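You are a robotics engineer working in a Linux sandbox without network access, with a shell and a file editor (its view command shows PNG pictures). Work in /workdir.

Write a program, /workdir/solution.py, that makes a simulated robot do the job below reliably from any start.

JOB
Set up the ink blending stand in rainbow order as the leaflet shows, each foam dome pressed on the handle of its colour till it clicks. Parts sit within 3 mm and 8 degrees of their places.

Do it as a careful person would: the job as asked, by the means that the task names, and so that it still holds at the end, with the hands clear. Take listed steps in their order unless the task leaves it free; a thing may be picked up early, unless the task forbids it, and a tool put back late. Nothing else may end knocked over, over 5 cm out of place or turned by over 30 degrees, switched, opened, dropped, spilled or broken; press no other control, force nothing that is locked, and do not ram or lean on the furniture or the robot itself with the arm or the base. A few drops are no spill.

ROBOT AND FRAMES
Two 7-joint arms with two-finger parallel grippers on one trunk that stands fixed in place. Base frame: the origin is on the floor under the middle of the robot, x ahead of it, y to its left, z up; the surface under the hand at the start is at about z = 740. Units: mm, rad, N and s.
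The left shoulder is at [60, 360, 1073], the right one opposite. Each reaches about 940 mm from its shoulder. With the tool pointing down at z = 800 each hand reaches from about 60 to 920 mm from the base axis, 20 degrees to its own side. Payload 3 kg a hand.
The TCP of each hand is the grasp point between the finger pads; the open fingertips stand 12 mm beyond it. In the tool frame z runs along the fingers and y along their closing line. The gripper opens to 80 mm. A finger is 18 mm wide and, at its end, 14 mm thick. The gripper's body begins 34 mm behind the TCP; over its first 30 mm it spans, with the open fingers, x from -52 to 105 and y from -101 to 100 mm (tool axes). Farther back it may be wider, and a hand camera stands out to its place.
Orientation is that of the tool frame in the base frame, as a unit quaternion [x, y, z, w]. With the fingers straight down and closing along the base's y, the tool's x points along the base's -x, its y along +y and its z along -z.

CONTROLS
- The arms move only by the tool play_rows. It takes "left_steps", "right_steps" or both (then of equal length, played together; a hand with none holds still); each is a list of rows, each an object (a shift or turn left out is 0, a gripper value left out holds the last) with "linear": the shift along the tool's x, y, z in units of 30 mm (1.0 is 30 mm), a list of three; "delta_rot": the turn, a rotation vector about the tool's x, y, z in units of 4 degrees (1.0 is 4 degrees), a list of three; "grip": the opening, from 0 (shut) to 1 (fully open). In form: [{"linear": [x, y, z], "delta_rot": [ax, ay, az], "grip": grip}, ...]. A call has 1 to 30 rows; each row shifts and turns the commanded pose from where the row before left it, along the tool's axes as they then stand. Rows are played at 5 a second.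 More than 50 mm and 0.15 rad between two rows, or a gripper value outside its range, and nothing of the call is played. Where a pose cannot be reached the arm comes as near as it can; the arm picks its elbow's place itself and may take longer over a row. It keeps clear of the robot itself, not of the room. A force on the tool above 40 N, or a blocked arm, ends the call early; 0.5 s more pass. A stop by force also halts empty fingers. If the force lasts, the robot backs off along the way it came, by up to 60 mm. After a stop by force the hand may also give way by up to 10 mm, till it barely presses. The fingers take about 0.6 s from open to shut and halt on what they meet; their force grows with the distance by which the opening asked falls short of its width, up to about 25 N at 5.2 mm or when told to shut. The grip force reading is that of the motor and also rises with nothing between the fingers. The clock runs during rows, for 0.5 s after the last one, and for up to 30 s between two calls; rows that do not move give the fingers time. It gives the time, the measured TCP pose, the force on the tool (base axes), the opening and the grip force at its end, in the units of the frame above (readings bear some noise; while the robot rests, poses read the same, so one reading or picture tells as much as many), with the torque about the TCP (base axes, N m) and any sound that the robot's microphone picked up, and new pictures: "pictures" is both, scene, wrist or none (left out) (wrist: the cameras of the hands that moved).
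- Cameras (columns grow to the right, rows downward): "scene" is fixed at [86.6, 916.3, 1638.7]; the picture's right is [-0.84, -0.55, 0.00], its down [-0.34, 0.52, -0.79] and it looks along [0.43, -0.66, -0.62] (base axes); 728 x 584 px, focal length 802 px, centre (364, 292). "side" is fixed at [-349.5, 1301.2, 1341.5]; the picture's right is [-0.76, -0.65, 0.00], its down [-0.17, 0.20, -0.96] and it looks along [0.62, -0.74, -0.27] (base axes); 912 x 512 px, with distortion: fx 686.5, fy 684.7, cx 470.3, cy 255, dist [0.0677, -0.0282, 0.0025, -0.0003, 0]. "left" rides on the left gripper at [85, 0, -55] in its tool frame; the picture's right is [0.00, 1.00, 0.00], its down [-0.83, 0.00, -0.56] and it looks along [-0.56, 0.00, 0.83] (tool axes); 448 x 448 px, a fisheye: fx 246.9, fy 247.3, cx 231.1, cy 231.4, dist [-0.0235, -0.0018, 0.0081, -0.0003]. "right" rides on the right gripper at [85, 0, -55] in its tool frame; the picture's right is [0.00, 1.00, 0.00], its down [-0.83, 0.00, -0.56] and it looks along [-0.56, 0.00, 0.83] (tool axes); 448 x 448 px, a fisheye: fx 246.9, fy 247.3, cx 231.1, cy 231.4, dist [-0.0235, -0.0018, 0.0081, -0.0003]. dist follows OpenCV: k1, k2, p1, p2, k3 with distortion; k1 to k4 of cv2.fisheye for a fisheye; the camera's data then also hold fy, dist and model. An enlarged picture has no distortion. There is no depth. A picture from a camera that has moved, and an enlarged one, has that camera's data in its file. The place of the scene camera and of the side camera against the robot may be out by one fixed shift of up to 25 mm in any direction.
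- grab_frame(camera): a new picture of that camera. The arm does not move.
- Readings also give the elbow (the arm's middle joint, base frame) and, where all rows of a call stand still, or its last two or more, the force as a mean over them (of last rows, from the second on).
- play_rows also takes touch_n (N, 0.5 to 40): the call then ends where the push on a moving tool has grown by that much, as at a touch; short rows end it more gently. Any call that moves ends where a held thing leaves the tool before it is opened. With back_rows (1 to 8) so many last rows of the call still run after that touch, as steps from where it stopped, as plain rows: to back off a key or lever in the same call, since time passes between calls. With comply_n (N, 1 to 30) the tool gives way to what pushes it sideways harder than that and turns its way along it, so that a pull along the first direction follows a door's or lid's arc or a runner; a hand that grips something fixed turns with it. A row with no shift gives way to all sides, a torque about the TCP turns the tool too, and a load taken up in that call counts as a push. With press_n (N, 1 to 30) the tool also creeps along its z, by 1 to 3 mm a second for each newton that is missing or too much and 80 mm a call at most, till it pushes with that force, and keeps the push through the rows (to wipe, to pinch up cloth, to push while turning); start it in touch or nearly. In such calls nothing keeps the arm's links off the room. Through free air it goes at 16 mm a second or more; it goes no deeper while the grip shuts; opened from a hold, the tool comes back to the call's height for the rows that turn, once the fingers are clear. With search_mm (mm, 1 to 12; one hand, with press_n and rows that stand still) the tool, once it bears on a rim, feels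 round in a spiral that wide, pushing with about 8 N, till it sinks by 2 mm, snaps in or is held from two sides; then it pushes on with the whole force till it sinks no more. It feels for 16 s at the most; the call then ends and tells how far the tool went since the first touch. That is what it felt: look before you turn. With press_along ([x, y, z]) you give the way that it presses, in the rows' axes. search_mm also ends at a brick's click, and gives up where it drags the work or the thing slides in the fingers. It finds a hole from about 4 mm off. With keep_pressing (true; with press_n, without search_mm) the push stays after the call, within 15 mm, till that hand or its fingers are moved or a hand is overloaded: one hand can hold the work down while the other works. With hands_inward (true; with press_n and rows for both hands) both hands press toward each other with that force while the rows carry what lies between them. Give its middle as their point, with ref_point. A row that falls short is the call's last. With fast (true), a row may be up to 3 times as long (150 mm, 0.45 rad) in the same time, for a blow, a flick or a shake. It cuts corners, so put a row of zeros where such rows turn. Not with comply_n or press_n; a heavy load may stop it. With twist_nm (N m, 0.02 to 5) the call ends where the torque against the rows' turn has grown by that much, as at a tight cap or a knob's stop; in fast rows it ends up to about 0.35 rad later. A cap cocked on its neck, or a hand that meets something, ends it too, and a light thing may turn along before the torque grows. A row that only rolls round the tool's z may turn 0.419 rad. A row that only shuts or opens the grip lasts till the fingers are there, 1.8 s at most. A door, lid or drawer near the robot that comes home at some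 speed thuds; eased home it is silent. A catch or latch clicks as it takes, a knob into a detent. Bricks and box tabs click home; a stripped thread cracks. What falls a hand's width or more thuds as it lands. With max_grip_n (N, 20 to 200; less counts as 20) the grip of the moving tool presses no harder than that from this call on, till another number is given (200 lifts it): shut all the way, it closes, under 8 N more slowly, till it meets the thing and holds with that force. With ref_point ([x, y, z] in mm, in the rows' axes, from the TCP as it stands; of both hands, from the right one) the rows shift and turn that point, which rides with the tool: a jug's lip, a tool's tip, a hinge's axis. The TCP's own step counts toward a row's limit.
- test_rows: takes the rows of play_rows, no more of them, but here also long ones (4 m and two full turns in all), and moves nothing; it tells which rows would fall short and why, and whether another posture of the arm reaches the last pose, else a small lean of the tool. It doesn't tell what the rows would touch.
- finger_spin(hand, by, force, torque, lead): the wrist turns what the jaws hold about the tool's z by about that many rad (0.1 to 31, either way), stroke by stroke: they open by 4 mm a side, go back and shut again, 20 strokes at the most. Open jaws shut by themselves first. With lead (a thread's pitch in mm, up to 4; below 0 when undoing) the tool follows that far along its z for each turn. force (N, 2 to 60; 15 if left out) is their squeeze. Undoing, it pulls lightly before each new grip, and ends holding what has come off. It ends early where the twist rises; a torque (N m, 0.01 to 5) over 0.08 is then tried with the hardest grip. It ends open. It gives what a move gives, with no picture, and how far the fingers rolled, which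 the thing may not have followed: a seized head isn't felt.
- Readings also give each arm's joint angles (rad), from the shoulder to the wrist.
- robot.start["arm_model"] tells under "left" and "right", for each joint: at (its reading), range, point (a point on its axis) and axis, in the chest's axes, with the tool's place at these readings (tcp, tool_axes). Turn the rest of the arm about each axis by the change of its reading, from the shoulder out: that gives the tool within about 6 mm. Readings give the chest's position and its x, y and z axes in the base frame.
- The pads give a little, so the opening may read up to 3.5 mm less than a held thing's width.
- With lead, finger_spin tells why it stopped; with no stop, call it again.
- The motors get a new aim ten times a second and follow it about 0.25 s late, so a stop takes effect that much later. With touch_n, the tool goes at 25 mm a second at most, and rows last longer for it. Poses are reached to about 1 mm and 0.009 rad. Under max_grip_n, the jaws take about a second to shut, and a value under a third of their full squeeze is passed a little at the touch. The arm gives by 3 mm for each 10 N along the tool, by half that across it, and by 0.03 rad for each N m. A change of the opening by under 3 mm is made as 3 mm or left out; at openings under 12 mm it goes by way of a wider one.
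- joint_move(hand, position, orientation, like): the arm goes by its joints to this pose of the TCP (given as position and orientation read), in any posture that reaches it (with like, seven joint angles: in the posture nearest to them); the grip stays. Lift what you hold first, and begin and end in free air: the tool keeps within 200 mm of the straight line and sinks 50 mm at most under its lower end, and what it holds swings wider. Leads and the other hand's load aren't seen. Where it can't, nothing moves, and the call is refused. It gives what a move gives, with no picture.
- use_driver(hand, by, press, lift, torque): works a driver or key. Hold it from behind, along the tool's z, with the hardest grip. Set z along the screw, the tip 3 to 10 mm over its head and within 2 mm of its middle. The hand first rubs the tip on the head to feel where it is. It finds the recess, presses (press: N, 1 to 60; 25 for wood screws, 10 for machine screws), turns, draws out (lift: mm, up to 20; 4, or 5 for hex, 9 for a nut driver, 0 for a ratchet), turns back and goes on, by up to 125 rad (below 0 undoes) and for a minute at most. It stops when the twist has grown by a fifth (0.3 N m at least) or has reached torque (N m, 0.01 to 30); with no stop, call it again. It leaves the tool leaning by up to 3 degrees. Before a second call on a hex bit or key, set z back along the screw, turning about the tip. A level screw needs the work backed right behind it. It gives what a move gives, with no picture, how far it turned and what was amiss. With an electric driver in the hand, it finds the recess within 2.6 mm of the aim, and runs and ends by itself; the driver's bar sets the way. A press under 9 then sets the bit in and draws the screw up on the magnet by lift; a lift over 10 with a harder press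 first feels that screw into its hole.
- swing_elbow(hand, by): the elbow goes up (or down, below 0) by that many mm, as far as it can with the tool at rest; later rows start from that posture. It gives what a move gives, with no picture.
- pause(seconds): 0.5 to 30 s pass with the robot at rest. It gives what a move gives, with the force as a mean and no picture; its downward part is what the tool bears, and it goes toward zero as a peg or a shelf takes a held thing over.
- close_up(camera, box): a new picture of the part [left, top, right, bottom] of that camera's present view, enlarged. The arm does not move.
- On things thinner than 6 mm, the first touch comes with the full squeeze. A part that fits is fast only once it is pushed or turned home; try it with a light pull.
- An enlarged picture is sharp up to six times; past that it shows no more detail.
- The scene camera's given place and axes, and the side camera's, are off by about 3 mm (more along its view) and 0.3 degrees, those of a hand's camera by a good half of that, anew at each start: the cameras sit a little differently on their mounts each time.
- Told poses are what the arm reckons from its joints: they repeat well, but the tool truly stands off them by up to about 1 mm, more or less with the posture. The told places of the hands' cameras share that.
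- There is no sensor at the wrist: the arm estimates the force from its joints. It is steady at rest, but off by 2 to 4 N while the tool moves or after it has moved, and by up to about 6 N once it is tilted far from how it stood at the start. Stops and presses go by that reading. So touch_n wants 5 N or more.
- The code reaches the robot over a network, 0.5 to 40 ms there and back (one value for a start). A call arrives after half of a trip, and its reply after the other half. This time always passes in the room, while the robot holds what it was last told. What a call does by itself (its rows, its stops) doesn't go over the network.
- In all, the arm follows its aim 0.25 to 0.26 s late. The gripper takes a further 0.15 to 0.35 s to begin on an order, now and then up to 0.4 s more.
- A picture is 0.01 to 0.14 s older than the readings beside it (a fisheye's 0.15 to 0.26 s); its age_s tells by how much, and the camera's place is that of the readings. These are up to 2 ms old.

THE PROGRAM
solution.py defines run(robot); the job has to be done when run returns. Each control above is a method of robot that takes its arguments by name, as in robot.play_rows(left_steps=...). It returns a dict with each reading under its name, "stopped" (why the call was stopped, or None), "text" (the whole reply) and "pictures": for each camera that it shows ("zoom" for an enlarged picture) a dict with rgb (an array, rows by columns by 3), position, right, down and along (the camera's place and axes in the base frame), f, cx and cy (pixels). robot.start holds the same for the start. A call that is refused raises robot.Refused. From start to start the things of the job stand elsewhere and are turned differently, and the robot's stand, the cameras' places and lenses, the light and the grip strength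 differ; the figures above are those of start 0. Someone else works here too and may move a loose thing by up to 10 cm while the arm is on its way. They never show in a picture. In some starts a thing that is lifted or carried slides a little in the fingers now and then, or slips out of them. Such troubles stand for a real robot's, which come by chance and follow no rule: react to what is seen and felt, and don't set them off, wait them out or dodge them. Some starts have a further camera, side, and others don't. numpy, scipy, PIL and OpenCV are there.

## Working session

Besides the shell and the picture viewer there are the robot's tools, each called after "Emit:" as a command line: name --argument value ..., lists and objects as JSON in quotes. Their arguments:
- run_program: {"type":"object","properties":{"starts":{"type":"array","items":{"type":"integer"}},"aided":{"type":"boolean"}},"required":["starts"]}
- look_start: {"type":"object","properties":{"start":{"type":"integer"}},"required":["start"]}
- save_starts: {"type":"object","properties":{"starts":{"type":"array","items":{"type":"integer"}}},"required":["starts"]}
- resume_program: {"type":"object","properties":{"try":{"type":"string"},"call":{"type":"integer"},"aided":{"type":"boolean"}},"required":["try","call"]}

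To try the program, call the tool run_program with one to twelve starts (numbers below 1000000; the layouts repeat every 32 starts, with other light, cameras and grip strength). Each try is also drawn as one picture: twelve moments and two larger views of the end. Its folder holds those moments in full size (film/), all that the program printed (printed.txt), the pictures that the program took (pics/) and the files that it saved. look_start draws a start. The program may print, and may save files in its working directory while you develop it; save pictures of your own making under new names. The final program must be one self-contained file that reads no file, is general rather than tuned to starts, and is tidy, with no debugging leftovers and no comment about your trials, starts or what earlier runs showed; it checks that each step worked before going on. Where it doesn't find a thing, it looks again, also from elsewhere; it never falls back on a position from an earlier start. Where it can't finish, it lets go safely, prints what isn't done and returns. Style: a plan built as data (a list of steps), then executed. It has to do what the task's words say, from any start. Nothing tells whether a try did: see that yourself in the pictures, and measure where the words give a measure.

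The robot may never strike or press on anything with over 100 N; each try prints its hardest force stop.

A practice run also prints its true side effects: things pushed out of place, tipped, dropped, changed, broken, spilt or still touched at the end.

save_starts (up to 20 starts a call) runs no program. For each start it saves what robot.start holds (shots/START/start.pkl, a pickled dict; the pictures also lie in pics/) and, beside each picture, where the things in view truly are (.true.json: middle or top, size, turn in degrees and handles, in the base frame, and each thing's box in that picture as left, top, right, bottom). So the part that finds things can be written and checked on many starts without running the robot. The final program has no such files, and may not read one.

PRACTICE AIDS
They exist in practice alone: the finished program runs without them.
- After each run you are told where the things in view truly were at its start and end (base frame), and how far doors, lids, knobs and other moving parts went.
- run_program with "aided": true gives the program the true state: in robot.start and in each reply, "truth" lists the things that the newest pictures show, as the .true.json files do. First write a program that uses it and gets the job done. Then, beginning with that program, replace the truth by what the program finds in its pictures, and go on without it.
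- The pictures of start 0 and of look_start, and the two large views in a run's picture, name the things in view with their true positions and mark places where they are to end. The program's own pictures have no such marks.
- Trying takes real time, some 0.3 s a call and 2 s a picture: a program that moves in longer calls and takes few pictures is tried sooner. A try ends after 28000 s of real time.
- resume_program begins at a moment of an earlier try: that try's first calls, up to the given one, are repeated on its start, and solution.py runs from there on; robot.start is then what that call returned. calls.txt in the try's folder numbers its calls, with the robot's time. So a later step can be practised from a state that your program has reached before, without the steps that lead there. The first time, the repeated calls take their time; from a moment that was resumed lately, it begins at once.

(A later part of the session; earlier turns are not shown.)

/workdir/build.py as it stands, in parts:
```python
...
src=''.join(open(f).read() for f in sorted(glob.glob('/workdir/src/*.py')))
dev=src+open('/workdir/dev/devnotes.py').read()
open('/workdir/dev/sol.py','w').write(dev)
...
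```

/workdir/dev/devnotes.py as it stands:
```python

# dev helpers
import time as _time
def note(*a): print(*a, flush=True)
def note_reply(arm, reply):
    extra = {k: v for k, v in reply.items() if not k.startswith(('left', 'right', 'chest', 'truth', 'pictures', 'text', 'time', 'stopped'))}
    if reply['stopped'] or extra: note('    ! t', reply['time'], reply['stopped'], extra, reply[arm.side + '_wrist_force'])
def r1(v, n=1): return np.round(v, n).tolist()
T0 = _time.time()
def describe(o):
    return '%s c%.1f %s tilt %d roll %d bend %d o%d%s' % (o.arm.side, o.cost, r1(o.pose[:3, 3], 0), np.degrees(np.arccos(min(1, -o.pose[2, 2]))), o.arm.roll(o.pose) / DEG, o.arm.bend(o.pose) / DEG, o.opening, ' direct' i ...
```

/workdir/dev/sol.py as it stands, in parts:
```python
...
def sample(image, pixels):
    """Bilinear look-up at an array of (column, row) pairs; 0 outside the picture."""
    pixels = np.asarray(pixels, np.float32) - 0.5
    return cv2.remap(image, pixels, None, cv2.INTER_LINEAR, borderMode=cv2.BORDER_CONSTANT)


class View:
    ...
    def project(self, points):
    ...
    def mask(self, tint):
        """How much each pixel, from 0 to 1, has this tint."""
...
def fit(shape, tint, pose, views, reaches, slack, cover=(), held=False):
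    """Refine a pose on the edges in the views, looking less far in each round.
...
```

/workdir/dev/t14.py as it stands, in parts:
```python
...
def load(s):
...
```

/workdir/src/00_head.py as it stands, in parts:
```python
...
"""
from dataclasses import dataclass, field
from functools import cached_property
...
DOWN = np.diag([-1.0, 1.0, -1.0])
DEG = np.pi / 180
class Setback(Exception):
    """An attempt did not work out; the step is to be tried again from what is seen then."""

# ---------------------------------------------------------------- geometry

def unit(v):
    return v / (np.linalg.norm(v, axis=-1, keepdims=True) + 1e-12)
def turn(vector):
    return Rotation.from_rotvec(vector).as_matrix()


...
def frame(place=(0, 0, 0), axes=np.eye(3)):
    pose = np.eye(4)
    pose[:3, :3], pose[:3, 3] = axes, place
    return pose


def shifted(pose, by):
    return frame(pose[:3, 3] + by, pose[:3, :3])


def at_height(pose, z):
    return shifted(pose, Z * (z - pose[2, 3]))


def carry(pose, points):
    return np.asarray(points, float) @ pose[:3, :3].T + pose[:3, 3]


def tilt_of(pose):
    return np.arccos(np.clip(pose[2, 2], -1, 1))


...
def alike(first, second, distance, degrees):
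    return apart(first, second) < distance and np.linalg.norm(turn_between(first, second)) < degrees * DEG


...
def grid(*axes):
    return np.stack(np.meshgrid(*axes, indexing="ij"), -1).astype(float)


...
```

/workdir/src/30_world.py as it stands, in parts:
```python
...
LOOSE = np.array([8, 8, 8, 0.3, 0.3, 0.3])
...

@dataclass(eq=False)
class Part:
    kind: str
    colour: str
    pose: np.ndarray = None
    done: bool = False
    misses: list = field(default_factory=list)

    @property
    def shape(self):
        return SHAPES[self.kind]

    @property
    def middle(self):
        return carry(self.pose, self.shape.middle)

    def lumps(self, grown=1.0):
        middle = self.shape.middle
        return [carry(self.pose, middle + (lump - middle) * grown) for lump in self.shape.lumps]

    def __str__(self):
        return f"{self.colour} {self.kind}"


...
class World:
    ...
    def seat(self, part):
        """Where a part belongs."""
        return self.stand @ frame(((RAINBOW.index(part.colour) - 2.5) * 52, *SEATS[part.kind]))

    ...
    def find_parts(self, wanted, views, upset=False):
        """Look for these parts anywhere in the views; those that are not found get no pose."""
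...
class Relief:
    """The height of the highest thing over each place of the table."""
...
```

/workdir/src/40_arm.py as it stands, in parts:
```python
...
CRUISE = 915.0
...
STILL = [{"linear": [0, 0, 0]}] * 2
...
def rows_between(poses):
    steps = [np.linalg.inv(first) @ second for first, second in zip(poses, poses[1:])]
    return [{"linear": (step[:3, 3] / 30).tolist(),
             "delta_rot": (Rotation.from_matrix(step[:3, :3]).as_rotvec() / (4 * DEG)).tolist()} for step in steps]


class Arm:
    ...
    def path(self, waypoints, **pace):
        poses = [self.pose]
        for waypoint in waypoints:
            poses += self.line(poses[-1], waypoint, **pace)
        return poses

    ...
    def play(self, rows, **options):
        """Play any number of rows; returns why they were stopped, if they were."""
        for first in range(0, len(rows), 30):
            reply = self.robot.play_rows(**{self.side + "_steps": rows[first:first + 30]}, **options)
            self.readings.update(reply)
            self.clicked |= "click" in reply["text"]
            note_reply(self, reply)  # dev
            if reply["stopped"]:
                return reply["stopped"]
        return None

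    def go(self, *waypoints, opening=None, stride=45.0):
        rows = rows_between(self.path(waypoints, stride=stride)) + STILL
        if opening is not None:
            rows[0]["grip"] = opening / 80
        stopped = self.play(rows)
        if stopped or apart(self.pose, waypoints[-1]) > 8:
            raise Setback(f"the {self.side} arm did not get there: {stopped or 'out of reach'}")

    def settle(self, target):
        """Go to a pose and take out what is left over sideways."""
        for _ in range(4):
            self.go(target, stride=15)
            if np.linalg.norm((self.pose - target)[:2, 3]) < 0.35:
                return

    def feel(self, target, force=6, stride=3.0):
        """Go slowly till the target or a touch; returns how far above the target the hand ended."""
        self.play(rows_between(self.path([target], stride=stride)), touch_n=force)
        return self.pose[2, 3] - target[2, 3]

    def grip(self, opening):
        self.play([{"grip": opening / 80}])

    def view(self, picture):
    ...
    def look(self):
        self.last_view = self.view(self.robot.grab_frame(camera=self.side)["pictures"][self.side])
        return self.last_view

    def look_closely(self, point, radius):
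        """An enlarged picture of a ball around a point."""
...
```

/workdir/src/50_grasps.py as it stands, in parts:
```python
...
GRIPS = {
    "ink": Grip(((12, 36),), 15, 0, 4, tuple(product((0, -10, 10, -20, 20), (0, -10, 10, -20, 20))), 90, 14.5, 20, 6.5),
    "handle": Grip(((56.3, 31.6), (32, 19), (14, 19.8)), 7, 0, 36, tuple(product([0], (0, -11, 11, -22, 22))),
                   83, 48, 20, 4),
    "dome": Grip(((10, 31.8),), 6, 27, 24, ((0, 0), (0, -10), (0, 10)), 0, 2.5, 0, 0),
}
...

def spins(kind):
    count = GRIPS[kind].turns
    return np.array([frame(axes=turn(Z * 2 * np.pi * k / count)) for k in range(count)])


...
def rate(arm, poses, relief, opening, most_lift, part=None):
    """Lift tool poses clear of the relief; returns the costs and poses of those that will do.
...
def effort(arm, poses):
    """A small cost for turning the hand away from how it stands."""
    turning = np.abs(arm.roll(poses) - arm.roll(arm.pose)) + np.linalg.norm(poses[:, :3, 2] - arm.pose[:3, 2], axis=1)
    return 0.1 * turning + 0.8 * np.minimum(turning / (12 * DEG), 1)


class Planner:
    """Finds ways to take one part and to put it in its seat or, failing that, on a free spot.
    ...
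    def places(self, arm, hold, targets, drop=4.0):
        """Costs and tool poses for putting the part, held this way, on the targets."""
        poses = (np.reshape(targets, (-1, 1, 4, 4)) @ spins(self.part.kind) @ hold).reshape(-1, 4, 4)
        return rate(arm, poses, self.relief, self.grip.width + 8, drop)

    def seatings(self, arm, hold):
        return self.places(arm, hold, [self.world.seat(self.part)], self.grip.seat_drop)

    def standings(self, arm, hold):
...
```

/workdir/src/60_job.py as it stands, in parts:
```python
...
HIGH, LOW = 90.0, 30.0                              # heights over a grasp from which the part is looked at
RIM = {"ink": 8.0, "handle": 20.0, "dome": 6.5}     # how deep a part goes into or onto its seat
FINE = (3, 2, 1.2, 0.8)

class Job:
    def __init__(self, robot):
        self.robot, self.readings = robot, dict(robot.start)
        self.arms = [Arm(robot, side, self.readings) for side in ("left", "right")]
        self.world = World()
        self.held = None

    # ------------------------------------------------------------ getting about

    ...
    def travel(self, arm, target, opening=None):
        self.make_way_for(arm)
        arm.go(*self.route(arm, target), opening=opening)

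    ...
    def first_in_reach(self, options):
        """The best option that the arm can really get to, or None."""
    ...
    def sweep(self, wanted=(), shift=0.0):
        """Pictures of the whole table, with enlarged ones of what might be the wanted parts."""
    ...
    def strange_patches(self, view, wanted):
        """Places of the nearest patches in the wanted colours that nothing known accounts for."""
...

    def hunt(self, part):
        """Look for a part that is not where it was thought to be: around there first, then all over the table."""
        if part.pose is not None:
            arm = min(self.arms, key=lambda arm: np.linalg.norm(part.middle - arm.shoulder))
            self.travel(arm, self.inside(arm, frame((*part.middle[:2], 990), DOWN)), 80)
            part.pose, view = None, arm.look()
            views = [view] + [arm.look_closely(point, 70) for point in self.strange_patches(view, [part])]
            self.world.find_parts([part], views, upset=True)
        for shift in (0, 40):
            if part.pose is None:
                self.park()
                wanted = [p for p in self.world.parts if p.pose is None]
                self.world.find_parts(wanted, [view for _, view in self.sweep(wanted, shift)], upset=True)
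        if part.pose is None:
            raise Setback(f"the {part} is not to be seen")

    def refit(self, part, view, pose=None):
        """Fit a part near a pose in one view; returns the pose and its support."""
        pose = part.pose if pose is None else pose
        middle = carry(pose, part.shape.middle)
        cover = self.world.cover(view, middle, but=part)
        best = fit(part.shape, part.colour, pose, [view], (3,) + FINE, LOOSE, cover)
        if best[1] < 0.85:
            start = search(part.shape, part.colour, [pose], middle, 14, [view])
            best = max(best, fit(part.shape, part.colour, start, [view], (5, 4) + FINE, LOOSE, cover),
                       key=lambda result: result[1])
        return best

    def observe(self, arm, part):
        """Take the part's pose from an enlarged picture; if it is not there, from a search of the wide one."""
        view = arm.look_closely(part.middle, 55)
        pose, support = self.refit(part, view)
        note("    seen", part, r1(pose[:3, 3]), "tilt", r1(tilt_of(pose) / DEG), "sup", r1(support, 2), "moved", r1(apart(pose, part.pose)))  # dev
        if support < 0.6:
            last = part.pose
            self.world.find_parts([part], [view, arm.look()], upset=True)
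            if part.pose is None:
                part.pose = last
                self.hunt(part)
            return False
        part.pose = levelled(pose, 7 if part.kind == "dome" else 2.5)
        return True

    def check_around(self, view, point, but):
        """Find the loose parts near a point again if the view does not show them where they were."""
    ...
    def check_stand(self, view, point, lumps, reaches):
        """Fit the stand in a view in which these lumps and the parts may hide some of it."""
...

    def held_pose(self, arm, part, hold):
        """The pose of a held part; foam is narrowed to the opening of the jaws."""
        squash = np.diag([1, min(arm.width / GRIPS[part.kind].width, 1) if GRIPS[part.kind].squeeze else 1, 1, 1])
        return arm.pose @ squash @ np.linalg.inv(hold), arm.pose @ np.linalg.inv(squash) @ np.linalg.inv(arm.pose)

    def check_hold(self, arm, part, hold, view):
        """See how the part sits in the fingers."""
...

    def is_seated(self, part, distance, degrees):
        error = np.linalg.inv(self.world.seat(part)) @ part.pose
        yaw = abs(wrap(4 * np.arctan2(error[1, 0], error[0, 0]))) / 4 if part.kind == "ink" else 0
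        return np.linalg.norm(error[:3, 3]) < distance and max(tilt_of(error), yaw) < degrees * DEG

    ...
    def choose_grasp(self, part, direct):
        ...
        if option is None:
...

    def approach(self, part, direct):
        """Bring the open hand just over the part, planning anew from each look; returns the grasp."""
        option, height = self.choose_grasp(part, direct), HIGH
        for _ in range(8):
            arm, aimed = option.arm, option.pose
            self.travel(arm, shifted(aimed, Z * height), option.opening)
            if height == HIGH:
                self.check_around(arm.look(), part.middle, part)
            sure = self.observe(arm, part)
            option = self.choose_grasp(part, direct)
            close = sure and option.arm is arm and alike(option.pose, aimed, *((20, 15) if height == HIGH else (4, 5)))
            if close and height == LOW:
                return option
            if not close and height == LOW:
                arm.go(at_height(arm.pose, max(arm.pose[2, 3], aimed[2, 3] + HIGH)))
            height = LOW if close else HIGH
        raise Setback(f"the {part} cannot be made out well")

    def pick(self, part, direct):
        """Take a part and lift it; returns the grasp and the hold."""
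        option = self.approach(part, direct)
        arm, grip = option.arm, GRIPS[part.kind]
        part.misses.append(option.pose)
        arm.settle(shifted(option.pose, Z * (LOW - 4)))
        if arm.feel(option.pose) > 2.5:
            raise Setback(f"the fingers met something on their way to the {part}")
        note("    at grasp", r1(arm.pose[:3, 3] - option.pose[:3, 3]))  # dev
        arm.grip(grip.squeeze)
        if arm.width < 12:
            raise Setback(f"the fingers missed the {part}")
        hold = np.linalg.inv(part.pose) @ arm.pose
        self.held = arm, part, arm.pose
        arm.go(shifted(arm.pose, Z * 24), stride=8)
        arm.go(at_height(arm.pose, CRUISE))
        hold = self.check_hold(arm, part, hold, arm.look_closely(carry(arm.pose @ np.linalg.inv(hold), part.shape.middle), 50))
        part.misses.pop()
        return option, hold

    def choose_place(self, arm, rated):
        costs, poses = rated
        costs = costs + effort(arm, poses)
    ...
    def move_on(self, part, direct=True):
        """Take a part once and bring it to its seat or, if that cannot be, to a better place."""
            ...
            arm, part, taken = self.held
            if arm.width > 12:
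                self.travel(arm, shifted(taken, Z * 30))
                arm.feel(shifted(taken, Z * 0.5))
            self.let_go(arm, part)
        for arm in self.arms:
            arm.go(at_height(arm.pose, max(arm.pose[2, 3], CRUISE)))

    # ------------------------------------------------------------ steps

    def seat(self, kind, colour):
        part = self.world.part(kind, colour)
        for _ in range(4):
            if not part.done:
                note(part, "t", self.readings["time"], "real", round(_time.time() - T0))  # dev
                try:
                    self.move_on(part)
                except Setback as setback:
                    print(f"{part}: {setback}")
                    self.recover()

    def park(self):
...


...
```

```bash
cd /workdir; sed -n 90,104p runs/011_start0/printed.txt | cut -c1-200; ls runs/011_start0/pics | tr '\n' ' ' | cut -c1-1500; echo; head -c 1500 runs/011_start0/calls.txt; cat dev/mont.py
```

```text
    grasp right c0.1 [524.0, -365.0, 755.0] tilt 0 roll -37 bend 12 o43 direct
    at grasp [0.1, -0.5, -0.5]
    ! t 294.9 stopped in row 1 (right hand): the held thing left the tool; the commanded pose is now the measured one {} [-1.2, 1.4, 1.3]
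    hold [1.3, -0.3, 13.6] axis [-2.0, 1.5] was [0.0, 0.5, 14.1] sup 0.0 w 27.5
red dome: the red dome is not in the fingers as it should be
    ! t 302.2 stopped in row 6 (right hand): the force on the tool changed by as much as was asked; the commanded pose now lies on the row's line, as far along as the tool got {} [0.9, 0.1, -0.6]
red dome t 307.5 real 534
    grasp right c1.1 [524.0, -365.0, 755.0] tilt 0 roll 127 bend 12 o43 direct
    seen red dome [533.7, -371.4, 739.3] tilt 18.1 sup 0.98 moved 11.5
    grasp right c8.1 [537.0, -370.0, 757.0] tilt 5 roll 129 bend 13 o43
    seen red dome [537.3, -370.4, 740.2] tilt 0.4 sup 1.0 moved 3.8
    grasp right c5.5 [537.0, -370.0, 755.0] tilt 0 roll 130 bend 13 o43 direct
    seen red dome [536.8, -370.6, 740.2] tilt 1.9 sup 1.0 moved 0.5
    grasp right c1.1 [537.0, -371.0, 755.0] tilt 0 roll 130 bend 13 o43 direct
    seen red dome [537.5, -370.4, 740.0] tilt 0.8 sup 1.0 moved 0.7
000_left.json 000_left.png 000_right.json 000_right.png 000_scene.json 000_scene.png 000_side.json 000_side.png 001_left.json 001_left.png 001_right.json 001_right.png 002_left.json 002_left.png 002_right.json 002_right.png 003_left.json 003_left.png 003_right.json 003_right.png 004_left.json 004_left.png 004_right.json 004_right.png 006_left.json 006_left.png 006_right.json 006_right.png 007_left.json 007_left.png 007_right.json 007_right.png 012_right.json 012_right.png 013_zoom.json 013_zoom.png 017_zoom.json 017_zoom.png 026_zoom.json 026_zoom.png 030_right.json 030_right.png 032_zoom.json 032_zoom.png 034_zoom.json 034_zoom.png 045_zoom.json 045_zoom.png 050_left.json 050_left.png 051_zoom.json 051_zoom.png 055_zoom.json 055_zoom.png 063_zoom.json 063_zoom.png 073_left.json 073_left.png 073_right.json 073_right.png 075_zoom.json 075_zoom.png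 076_zoom.json 076_zoom.png 077_left.json 077_left.png 077_right.json 077_right.png 078_zoom.json 078_zoom.png 079_zoom.json 079_zoom.png 080_left.json 080_left.png 080_right.json 080_right.png 081_left.json 081_left.png 081_right.json 081_right.png 083_zoom.json 083_zoom.png 084_left.json 084_left.png 084_right.json 084_right.png 085_zoom.json 085_zoom.png 086_left.json 086_left.png 086_right.json 086_right.png 087_zoom.json 087_zoom.png 093_right.json 093_right.png 094_zoom.json 094_zoom.png 097_zoom.json 097_zoom.png 102_right.json 102_right.png 103_zoom.json 103_zoom.png 107_zoom.json 107_zoom.png 111_right.json 111_right.png 112_

1 1.8 s play_rows
2 3.3 s play_rows
3 4.9 s play_rows
4 7.2 s play_rows
5 8.8 s play_rows
6 10.3 s play_rows
7 20.7 s play_rows
8 20.7 s test_rows
9 24.8 s play_rows
10 24.8 s grab_frame
11 24.9 s close_up
12 24.9 s test_rows
13 26.7 s play_rows
14 26.7 s close_up
15 26.7 s test_rows
16 27.8 s play_rows
17 28.9 s play_rows
18 31.4 s play_rows
19 32.5 s play_rows
20 34.0 s play_rows
21 35.5 s play_rows
22 35.5 s close_up
23 35.6 s test_rows
24 39.5 s play_rows
25 39.5 s grab_frame
26 41.1 s play_rows
27 41.1 s close_up
28 42.7 s play_rows
29 42.7 s close_up
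30 44.1 s play_rows
31 45.2 s play_rows
32 46.3 s play_rows
33 47.4 s play_rows
34 49.0 s play_rows
35 50.1 s play_rows
36 51.6 s play_rows
37 52.8 s play_rows
38 52.8 s close_up
39 57.2 s play_rows
40 57.2 s test_rows
41 61.1 s play_rows
42 61.1 s grab_frame
43 61.2 s close_up
44 61.3 s test_rows
45 63.0 s play_rows
46 63.0 s close_up
47 63.2 s test_rows
48 64.3 s play_rows
49 66.7 s play_rows
50 68.3 s play_rows
51 69.8 s play_rows
52 71.1 s play_rows
53 71.1 s close_up
54 71.2 s test_rows
55 73.5 s play_rows
56 74.8 s play_rows
57 76.3 s play_rows
58 77.4 s play_rows
59 78.5 s play_rows
60 82.9 s play_rows
61 85.0 s play_rows
62 85.0 s close_up
63 85.0 s close_up
64 86.6 s play_rows
65 86.6 s close_up
66 86.6 s close_up
67 88.2 s play_rows
68 90.5 s play_rows
69 90.6 s close_up
70 92.1 s play_rows
71 92.1 s close_up
72 93.7 s play_rows
73 93.7 s close_up
74 101.3 s play_rows
75 101.3 s test_rows
76 107.2 s play_rows
77 1import sys,cv2,numpy as np,os,glob
def mont(files,out,cols=4,size=None):
    ims=[]
    for f in files:
        im=cv2.imread(f) if isinstance(f,str) else f
        if size: 
            s=size/max(im.shape[:2]); im=cv2.resize(im,None,fx=s,fy=s,interpolation=cv2.INTER_AREA if s<1 else cv2.INTER_CUBIC)
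        im=im.copy()
        if isinstance(f,str): cv2.putText(im,os.path.basename(f)[:-4],(4,14),0,.45,(0,0,255),1)
        ims.append(im)
    H=max(i.shape[0] for i in ims);W=max(i.shape[1] for i in ims)
    rows=(len(ims)+cols-1)//cols
    M=np.zeros((H*rows,W*min(cols,len(ims)),3),np.uint8)
    for k,i in enumerate(ims): M[k//cols*H:k//cols*H+i.shape[0],k%cols*W:k%cols*W+i.shape[1]]=i
    cv2.imwrite(out,M)
if __name__=='__main__':
    # mont.py run cols size names...
    d=glob.glob('/workdir/runs/%s*'%sys.argv[1])[0]
    fs=[]
    for n in sys.argv[4:]: fs+=sorted(glob.glob(d+'/pics/%s*.png'%n))+sorted(glob.glob(d+'/%s*.png'%n))
    mont(fs,'/workdir/pics/z.png',int(sys.argv[2]),int(sys.argv[3]) or None)
```

```bash
cd /workdir; ls runs/011_start0/pics/*zoom.png | xargs -n1 basename | cut -c1-3 | tr '\n' ' '; grep -n close_up runs/011_start0/calls.txt | awk '{print $2}' | tr '\n' ' '
```

```text
013 017 026 032 034 045 051 055 063 075 076 078 079 083 085 087 094 097 103 107 112 116 133 137 153 157 162 166 173 177 185 188 196 201 211 213 218 220 221 226 229 237 248 251 256 259 266 272 282 284 288 290 291 298 301 311 316 24.9 26.7 35.5 41.1 42.7 52.8 61.2 63.0 71.1 85.0 85.0 86.6 86.6 90.6 92.1 93.7 107.2 111.2 116.6 121.2 126.8 131.3 159.2 164.8 193.1 198.6 204.3 210.1 220.8 227.1 239.8 241.8 249.7 254.4 271.6 273.2 278.7 280.3 280.3 288.4 290.1 298.6 314.2 318.1 321.0 322.8 330.5 335.5 356.5 358.1 363.8 365.3 365.4 379.9 381.7 392.9 397.8 
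```

```bash
cd /workdir; python3 dev/mont.py 011 5 300 026_zoom 032_zoom 045_zoom 063_zoom 116_zoom 137_zoom 177_zoom 185_zoom 201_zoom 211_zoom 218_zoom 226_zoom 237_zoom 266_zoom 282_zoom
```

```text
(no output)
```

View /workdir/pics/z.png

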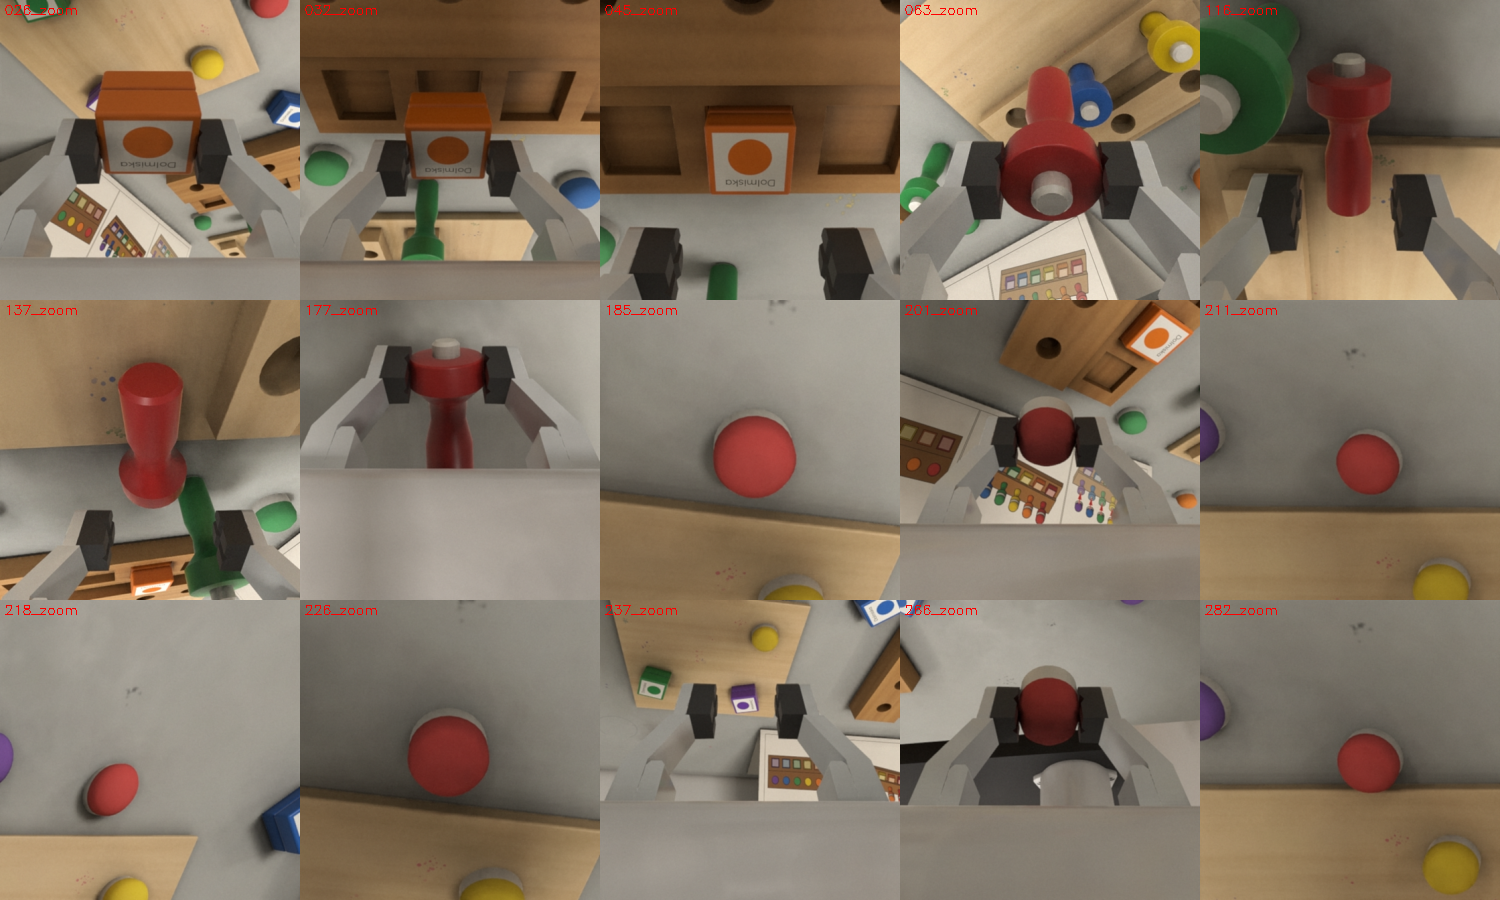

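```bash
cd /workdir; python3 - <<'E'
s=open('src/50_grasps.py').read()
a=s.index('@dataclass\nclass Option'); b=s.index('def spins')
s=s[:a]+'''@dataclass
class Option:
    """A pose for one arm's tool, to take a part or to put it somewhere."""
    cost: float
    arm: Arm
    pose: np.ndarray
    opening: float = 0.0
    direct: bool = False


'''+s[b:]
s=s.replace('''    def seatings(self, arm, hold):
        return self.places(arm, hold, [self.world.seat(self.part)], self.grip.seat_drop)
''','''    def seatings(self, arm, hold):
        return self.places(arm, hold, [self.world.seat(self.part)], self.grip.seat_drop)
''')
s+='''    def follow(self, option, moved):
        """The same grasp on the part after its pose was corrected by `moved`, or None if it is blocked now."""
        pose = shifted(option.pose, carry(moved, option.pose[:3, 3]) - option.pose[:3, 3])
        _, poses = rate(option.arm, pose[None], self.relief, option.opening, 3.0, Relief(self.part.lumps()))
        return replace(option, pose=poses[0]) if len(poses) else None

'''
open('src/50_grasps.py','w').write(s)
s=open('src/00_head.py').read()
s=s.replace("import dataclass, field","import dataclass, field, replace")
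open('src/00_head.py','w').write(s)

s=open('src/30_world.py').read()
s=s.replace("    done: bool = False\n","    done: bool = False\n    last_place: np.ndarray = None\n")
s=s.replace('''        """Where a part belongs."""
        return self.stand @''','''        """Where a part belongs; a dome belongs on its handle as that stands."""
        handle = self.part("handle", part.colour)
        if part.kind == "dome" and handle.done:
            return frame(carry(handle.pose, Z * 62), self.stand[:3, :3])
        return self.stand @''')
open('src/30_world.py','w').write(s)

s=open('src/40_arm.py').read()
s=s.replace('''            self.clicked |= "click" in reply["text"]
''','''            self.clicked |= "click" in reply.get("heard", "")
''')
s=s.replace('''    def go(self, *waypoints, opening=None, stride=45.0):
        rows = rows_between(self.path(waypoints, stride=stride)) + STILL
''','''    def go(self, *waypoints, opening=None, stride=45.0):
        rows = rows_between(self.path(waypoints, stride=stride)) + STILL
''')
s=s.replace('''        self.play([{"grip": opening / 80}])
''','''        """Open or shut; foam that gives way can end the call early, so it is repeated."""
        for _ in range(3):
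            if not self.play([{"grip": opening / 80}]):
                return
''')
open('src/40_arm.py','w').write(s)

s=open('src/60_job.py').read()
a=s.index('    def hunt(self'); b=s.index('    def refit(')
s=s[:a]+'''    def hunt(self, part):
        """Look for a lost part: around where it last was, and then all over the table."""
        if part.last_place is not None:
            arm = min(self.arms, key=lambda arm: np.linalg.norm(part.last_place - arm.shoulder))
            self.travel(arm, self.inside(arm, frame((*part.last_place[:2], 990), DOWN)), 80)
            view = arm.look()
            views = [view] + [arm.look_closely(point, 70) for point in self.strange_patches(view, [part])]
            self.world.find_parts([part], views, upset=True)
        for shift in (0, 40):
            if part.pose is None:
                self.park()
                wanted = [p for p in self.world.parts if p.pose is None]
                self.world.find_parts(wanted, [view for _, view in self.sweep(wanted, shift)], upset=True)
        if part.pose is None:
            raise Setback(f"the {part} is not to be seen")
        note("    hunted", part, r1(part.pose[:3, 3]), "tilt", r1(tilt_of(part.pose) / DEG), part.dbg[1][:3])  # dev

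'''+s[b:]
s=s.replace('''            last = part.pose
            self.world.find_parts([part], [view, arm.look()], upset=True)
            if part.pose is None:
                part.pose = last
                self.hunt(part)
''','''            part.last_place = part.middle
            self.world.find_parts([part], [view, arm.look()], upset=True)
            if part.pose is None:
                self.hunt(part)
''')
a=s.index('    def held_pose('); b=s.index('    def is_seated(')
s=s[:a]+'''    def check_hold(self, view=None):
        """See how the held part sits in the fingers; foam is narrowed to their opening."""
        arm, part = self.load.arm, self.load.part
        view = view or arm.look_closely(carry(self.load.pose, part.shape.middle), 50)
        grip = GRIPS[part.kind]
        squash = np.diag([1, min(arm.width / grip.width, 1) if grip.squeeze else 1, 1, 1])
        support, pose = 0.0, None
        for slide, pitch, reaches in ((0, 0, FINE), (0, 0, (8, 6, 4) + FINE), (7, 0, (5,) + FINE),
                                      *[(3, pitch, (8, 6, 4) + FINE) for pitch in (-20, 20, -40, 40)]):
            if support < 0.7:
                start = view.tool @ squash @ frame(Z * slide, turn(Y * pitch * DEG)) @ np.linalg.inv(self.load.hold)
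                found, its_support = fit(part.shape, part.colour, start, [view], reaches, LOOSE, held=True)
                if its_support >= support:
                    support, pose = its_support, found
        inside = np.linalg.inv(view.tool @ squash) @ pose
        note("    hold", r1(inside[:3, 3]), "axis", r1(inside[:2, 2] / DEG), "was", r1(np.linalg.inv(self.load.hold)[:3, 3]), "sup", r1(support, 2), "w", arm.width)  # dev
        if support < 0.4:
            between = view.project(carry(view.tool, grid(np.arange(-6, 7, 3), np.arange(-6, 7, 3), [6])[:, :, 0]))
            if arm.width < 12 or grip.squeeze and sample(view.mask(part.colour), between).mean() < 0.2:
                self.load = None
            raise Setback(f"the {part} is not in the fingers as it should be")
        self.load.hold = np.linalg.inv(frame(inside[:3, 3], Rotation.from_matrix(inside[:3, :3]).as_matrix()))

'''+s[b:]
a=s.index('    def approach('); b=s.index('    # ------------------------------------------------------------ steps')
s=s[:a]+'''    def approach(self, part, direct):
        """Bring the open hand just over the part, looking at it from high up and from near; returns the grasp."""
        option = self.choose_grasp(part, direct)
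        for _ in range(5):
            arm, aimed = option.arm, option.pose
            self.travel(arm, shifted(aimed, Z * HIGH), option.opening)
            self.check_around(arm.look(), part.middle, part)
            sure = self.observe(arm, part)
            option = self.choose_grasp(part, direct)
            if sure and option.arm is arm and alike(option.pose, aimed, 30, 25):
                self.travel(arm, shifted(option.pose, Z * LOW), option.opening)
                before = part.pose
                sure = self.observe(arm, part) and alike(before, part.pose, 6, 10)
                grasp = sure and Planner(self.world, self.arms, part).follow(option, part.pose @ np.linalg.inv(before))
                if grasp:
                    return grasp
                self.rise()
                option = self.choose_grasp(part, direct)
        raise Setback(f"the {part} cannot be made out well")

    def pick(self, part, direct):
        """Take a part and lift it; tells whether it is held the way that its seat needs."""
        grasp = self.approach(part, direct)
        arm = grasp.arm
        part.misses.append(grasp.pose)
        arm.settle(shifted(grasp.pose, Z * (LOW - 6)))
        if arm.feel(grasp.pose) > 2.5:
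            raise Setback(f"the fingers met something on their way to the {part}")
        note("    at grasp", r1(arm.pose[:3, 3] - grasp.pose[:3, 3]))  # dev
        arm.grip(GRIPS[part.kind].squeeze)
        note("    shut", arm.width, self.readings[arm.side + "_grasp_force"])  # dev
        if arm.width < 12:
            raise Setback(f"the fingers missed the {part}")
        self.load = Load(arm, part, np.linalg.inv(part.pose) @ arm.pose, arm.pose)
        part.pose, part.last_place = None, part.middle
        arm.go(*[shifted(arm.pose, Z * up) for up in (5, 12, 22, 40)], at_height(arm.pose, CRUISE))
        self.check_hold()
        part.misses.pop()
        return grasp.direct

    def choose_place(self, ways):
        """The best pose for the tool out of those that a method of the planner gives, or None."""
        arm = self.load.arm
        costs, poses = ways(Planner(self.world, self.arms, self.load.part), arm, self.load.hold)
        costs = costs + effort(arm, poses)
        option = self.first_in_reach([Option(costs[k], arm, poses[k]) for k in np.argsort(costs)])
        note("    place", option and describe(option))  # dev
        return option and option.pose

    def let_go(self):
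        arm, part = self.load.arm, self.load.part
        part.pose, self.load = self.load.pose, None
        arm.grip(max(arm.width, GRIPS[part.kind].width) + 8)
        arm.go(*[shifted(arm.pose, Z * up) for up in (5, 12, 24, 44)])

    def put_down(self, pose):
        """Set the held part down where this pose of the tool brings it."""
        arm, goal = self.load.arm, pose @ np.linalg.inv(self.load.hold)
        self.travel(arm, shifted(pose, Z * 30))
        self.check_hold()
        corrected = goal @ self.load.hold
        if not alike(corrected, pose, 12, 15):
            raise Setback(f"the {self.load.part} has slid in the fingers")
        arm.go(shifted(corrected, Z * 12), stride=10)
        arm.feel(shifted(corrected, -Z * 0.5), stride=2.5)
        self.let_go()

    def line_up(self, pose):
        """Hover over the seat till one picture shows the held part and its seat lined up; returns the tool's goal."""
        arm, part, world = self.load.arm, self.load.part, self.world
        hover = RIM[part.kind] + 24
        self.travel(arm, shifted(pose, Z * (hover + 15)))
        if not self.check_stand(arm.look(), world.seat(part)[:3, 3], self.load.lumps(), (8, 5, 3, 2, 1.5)):
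            raise Setback("the stand is not where it was")
        for attempt in range(5):
            pose = self.choose_place(Planner.seatings)
            if pose is None:
                break
            seat = world.seat(part)
            over = shifted(pose, Z * (seat[2, 3] + hover - (pose @ np.linalg.inv(self.load.hold))[2, 3]))
            if attempt and alike(over, arm.pose, 3, 2.5):
                return pose
            self.travel(arm, over)
            view = arm.look_closely(seat[:3, 3] + Z * hover / 2, 62)
            self.check_hold(view)
            self.check_seat(view)
        raise Setback(f"the {part} cannot be lined up with its seat")

    def check_seat(self, view):
        """Fit what the held part goes into or onto."""
        part, world = self.load.part, self.world
        if part.kind != "dome":
            if not self.check_stand(view, world.seat(part)[:3, 3], self.load.lumps(), FINE):
                raise Setback("the stand cannot be made out")
            return
        handle = world.part("handle", part.colour)
        cover = self.load.lumps() + world.cover(view, handle.middle, but=handle)
        pose, support = fit(handle.shape, part.colour, handle.pose, [view], FINE, LOOSE, cover)
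        note("    handle", r1(carry(np.linalg.inv(world.seat(handle)) @ pose, [[0, 0, 0], [0, 0, 62]])), "sup", r1(support, 2))  # dev
        if support < 0.5:
            raise Setback(f"the {handle} cannot be made out")
        handle.pose = pose

    def insert(self, pose):
        """Put the held part in its seat and check how it sits."""
        arm, part = self.load.arm, self.load.part
        pose = self.line_up(pose)
        seat = self.world.seat(part)
        arm.settle(at_height(pose, (seat @ self.load.hold)[2, 3] + RIM[part.kind] + 3))
        note("    over rim", r1(arm.pose[:3, 3] - pose[:3, 3]))  # dev
        arm.clicked = False
        if part.kind == "dome":
            press_dome(self, arm, pose)  # dev
        else:
            arm.feel(pose, stride=2.5)
        note("    in seat", r1(arm.pose[:3, 3] - pose[:3, 3]), "F", self.readings[arm.side + "_wrist_force"], "click", arm.clicked, "w", arm.width)  # dev
        self.let_go()
        view = arm.look_closely(carry(seat, part.shape.middle), 62)
        part.pose, support = self.refit(part, view, seat)
        self.check_stand(view, seat[:3, 3], [], FINE)
        part.done = support > 0.6 and self.is_seated(part, 3, 6) and (arm.clicked or part.kind != "dome")
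        note("    result", part.done, r1((np.linalg.inv(self.world.seat(part)) @ part.pose)[:3, 3]), "tilt", r1(tilt_of(part.pose) / DEG), "sup", r1(support, 2))  # dev

    def deliver(self, direct):
        """Bring the held part to its seat or, if that cannot be, to a better place."""
        ways = [(Planner.seatings, self.insert)] * direct + [(Planner.standings, self.put_down), (Planner.layings, self.put_down)]
        for rated, act in ways:
            pose = self.choose_place(rated)
            if pose is not None:
                return act(pose)
        raise Setback(f"there is no place for the {self.load.part} as it is held")

    def rise(self):
        for arm in self.arms:
            if arm.pose[2, 3] < CRUISE - 5:
                arm.go(at_height(arm.pose, CRUISE))

    def recover(self, setback):
        """After a setback: raise the hands, and set down what is still held."""
        for attempt in range(4):
            print(f"Setback: {setback}")
            if self.load and (isinstance(setback, Slip) or self.load.arm.width < 12):
                self.load.part.last_place, self.load = self.load.arm.pose[:3, 3], None
            try:
                self.rise()
                if self.load and attempt < 2:
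                    self.deliver(False)
                elif self.load:
                    self.travel(self.load.arm, shifted(self.load.taken, Z * 30))
                    self.load.arm.feel(self.load.taken)
                    self.let_go()
                return
            except Setback as further:
                setback = further

'''+s[b:]
s=s.replace('''                    self.move_on(part)
                except Setback as setback:
                    print(f"{part}: {setback}")
                    self.recover()''','''                    if part.pose is None:
                        self.hunt(part)
                    self.deliver(self.pick(part, True))
                except Setback as setback:
                    self.recover(setback)''')
s=s.replace("        self.held = None\n","        self.load = None\n")
s=s.replace('''class Job:''','''@dataclass
class Load:
    """A part in an arm's fingers, with the tool's pose in its frame and where it was taken."""
    arm: Arm
    part: Part
    hold: np.ndarray
    taken: np.ndarray

    @property
    def pose(self):
        return self.arm.pose @ np.linalg.inv(self.hold)

    def lumps(self):
        return replace(self.part, pose=self.pose).lumps(1.06)


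class Job:''')
open('src/60_job.py','w').write(s)
s=open('src/00_head.py').read()
s=s.replace('''

# ---------------------------------------------------------------- geometry''','''

class Slip(Setback):
    """A held part has left the fingers."""


# ---------------------------------------------------------------- geometry''')
open('src/00_head.py','w').write(s)
s=open('src/40_arm.py').read()
s=s.replace('''        stopped = self.play(rows)
        if stopped or''','''        stopped = self.play(rows)
        if stopped and "left the tool" in stopped:
            raise Slip(f"a part has slipped from the {self.side} hand")
        if stopped or''')
open('src/40_arm.py','w').write(s)
s=open('dev/devnotes.py').read()
s=s.replace("note('    ! t', reply['time'], reply['stopped'],","note('    ! t', reply['time'], (reply['stopped'] or '').split(';')[0][:90],")
open('dev/devnotes.py','w').write(s)
E
cat > dev/x1.py <<'E'

def press_dome(job, arm, pose):
    for depth in (5, 3.5, 2, 0.5, -1, -2.5, -4, -5.5, -7, -8.5):
        arm.play(rows_between(arm.path([shifted(pose, Z * depth)], stride=1.5)) + STILL)
        F = job.readings[arm.side + "_wrist_force"]
        note("      press", depth, r1(arm.pose[:3, 3] - pose[:3, 3]), F, arm.width, job.readings[arm.side + "_grasp_force"])
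        if arm.clicked or abs(F[2]) > 28: break
        if depth in (5, 0.5, -4): arm.look_closely(pose[:3, 3] - Z * 10, 45)

_run = run
def run(robot):
    global build_plan
    ask = [0.01, 22, 25][int(robot.start["right_position"][0]) % 3]
    GRIPS["dome"] = replace(GRIPS["dome"], squeeze=ask)
    note("ASK", ask)
    build_plan = lambda: [("survey",), ("seat", "handle", "red"), ("seat", "dome", "red")]
    _run(robot)
E
python3 build.py dev/x1.py; python3 - <<'E'
import pickle
for s in range(16): print(s,int(pickle.load(open('/workdir/shots/%d/start.pkl'%s,'rb'))['right_position'][0])%3,end=' | ')
E
```

```text
0 2 | 1 0 | 2 0 | 3 1 | 4 0 | 5 2 | 6 1 | 7 0 | 8 0 | 9 2 | 10 1 | 11 2 | 12 2 | 13 0 | 14 0 | 15 0 | 
```

```bash
cd /workdir && ls && ls src dev runs && wc -l src/*.py solution.py && cat build.py && cat dev/x1.py
```

```text
build.py
dev
pics
runs
shots
solution.py
src
start0
dev:
cam.py
data.py
devnotes.py
mont.py
probe_base.py
shapefit.py
sol.py
t1.py
t10.py
t11.py
t12.py
t13.py
t14.py
t15.py
t2.py
t3.py
t4.py
t5.py
t6.py
t7.py
t8.py
t9.py
world0.pkl
world1.pkl
world10.pkl
world11.pkl
world12.pkl
world13.pkl
world14.pkl
world15.pkl
world2.pkl
world3.pkl
world38.pkl
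world39.pkl
world4.pkl
world5.pkl
world6.pkl
world7.pkl
world8.pkl
world9.pkl
x1.py

runs:
002_start1
003_start1
004_start6
005_start0
006_start0
007_start0
008_start0
008_start3
009_start0
009_start1
009_start10
009_start11
009_start2
009_start3
009_start4
009_start5
009_start6
009_start7
009_start8
009_start9
010_start12
010_start13
010_start14
010_start15
010_start38
010_start39
011_start0

src:
00_head.py
10_shapes.py
20_vision.py
30_world.py
40_arm.py
50_grasps.py
60_job.py
   104 src/00_head.py
   158 src/10_shapes.py
   228 src/20_vision.py
   217 src/30_world.py
   141 src/40_arm.py
   179 src/50_grasps.py
   407 src/60_job.py
  1462 solution.py
  2896 total
import glob,sys
src=''.join(open(f).read() for f in sorted(glob.glob('/workdir/src/*.py')))
dev=src+open('/workdir/dev/devnotes.py').read()
open('/workdir/dev/sol.py','w').write(dev)
if 'final' in sys.argv:
    open('/workdir/solution.py','w').write(''.join(l for l in src.splitlines(True) if not l.rstrip().endswith('# dev')).rstrip()+'\n')
elif len(sys.argv)>1: open('/workdir/solution.py','w').write(dev+''.join(open(a).read() for a in sys.argv[1:] if a!='dev'))

def press_dome(job, arm, pose):
    for depth in (5, 3.5, 2, 0.5, -1, -2.5, -4, -5.5, -7, -8.5):
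        arm.play(rows_between(arm.path([shifted(pose, Z * depth)], stride=1.5)) + STILL)
        F = job.readings[arm.side + "_wrist_force"]
        note("      press", depth, r1(arm.pose[:3, 3] - pose[:3, 3]), F, arm.width, job.readings[arm.side + "_grasp_force"])
        if arm.clicked or abs(F[2]) > 28: break
        if depth in (5, 0.5, -4): arm.look_closely(pose[:3, 3] - Z * 10, 45)

_run = run
def run(robot):
    global build_plan
    ask = [0.01, 22, 25][int(robot.start["right_position"][0]) % 3]
    GRIPS["dome"] = replace(GRIPS["dome"], squeeze=ask)
    note("ASK", ask)
    build_plan = lambda: [("survey",), ("seat", "handle", "red"), ("seat", "dome", "red")]
    _run(robot)
```

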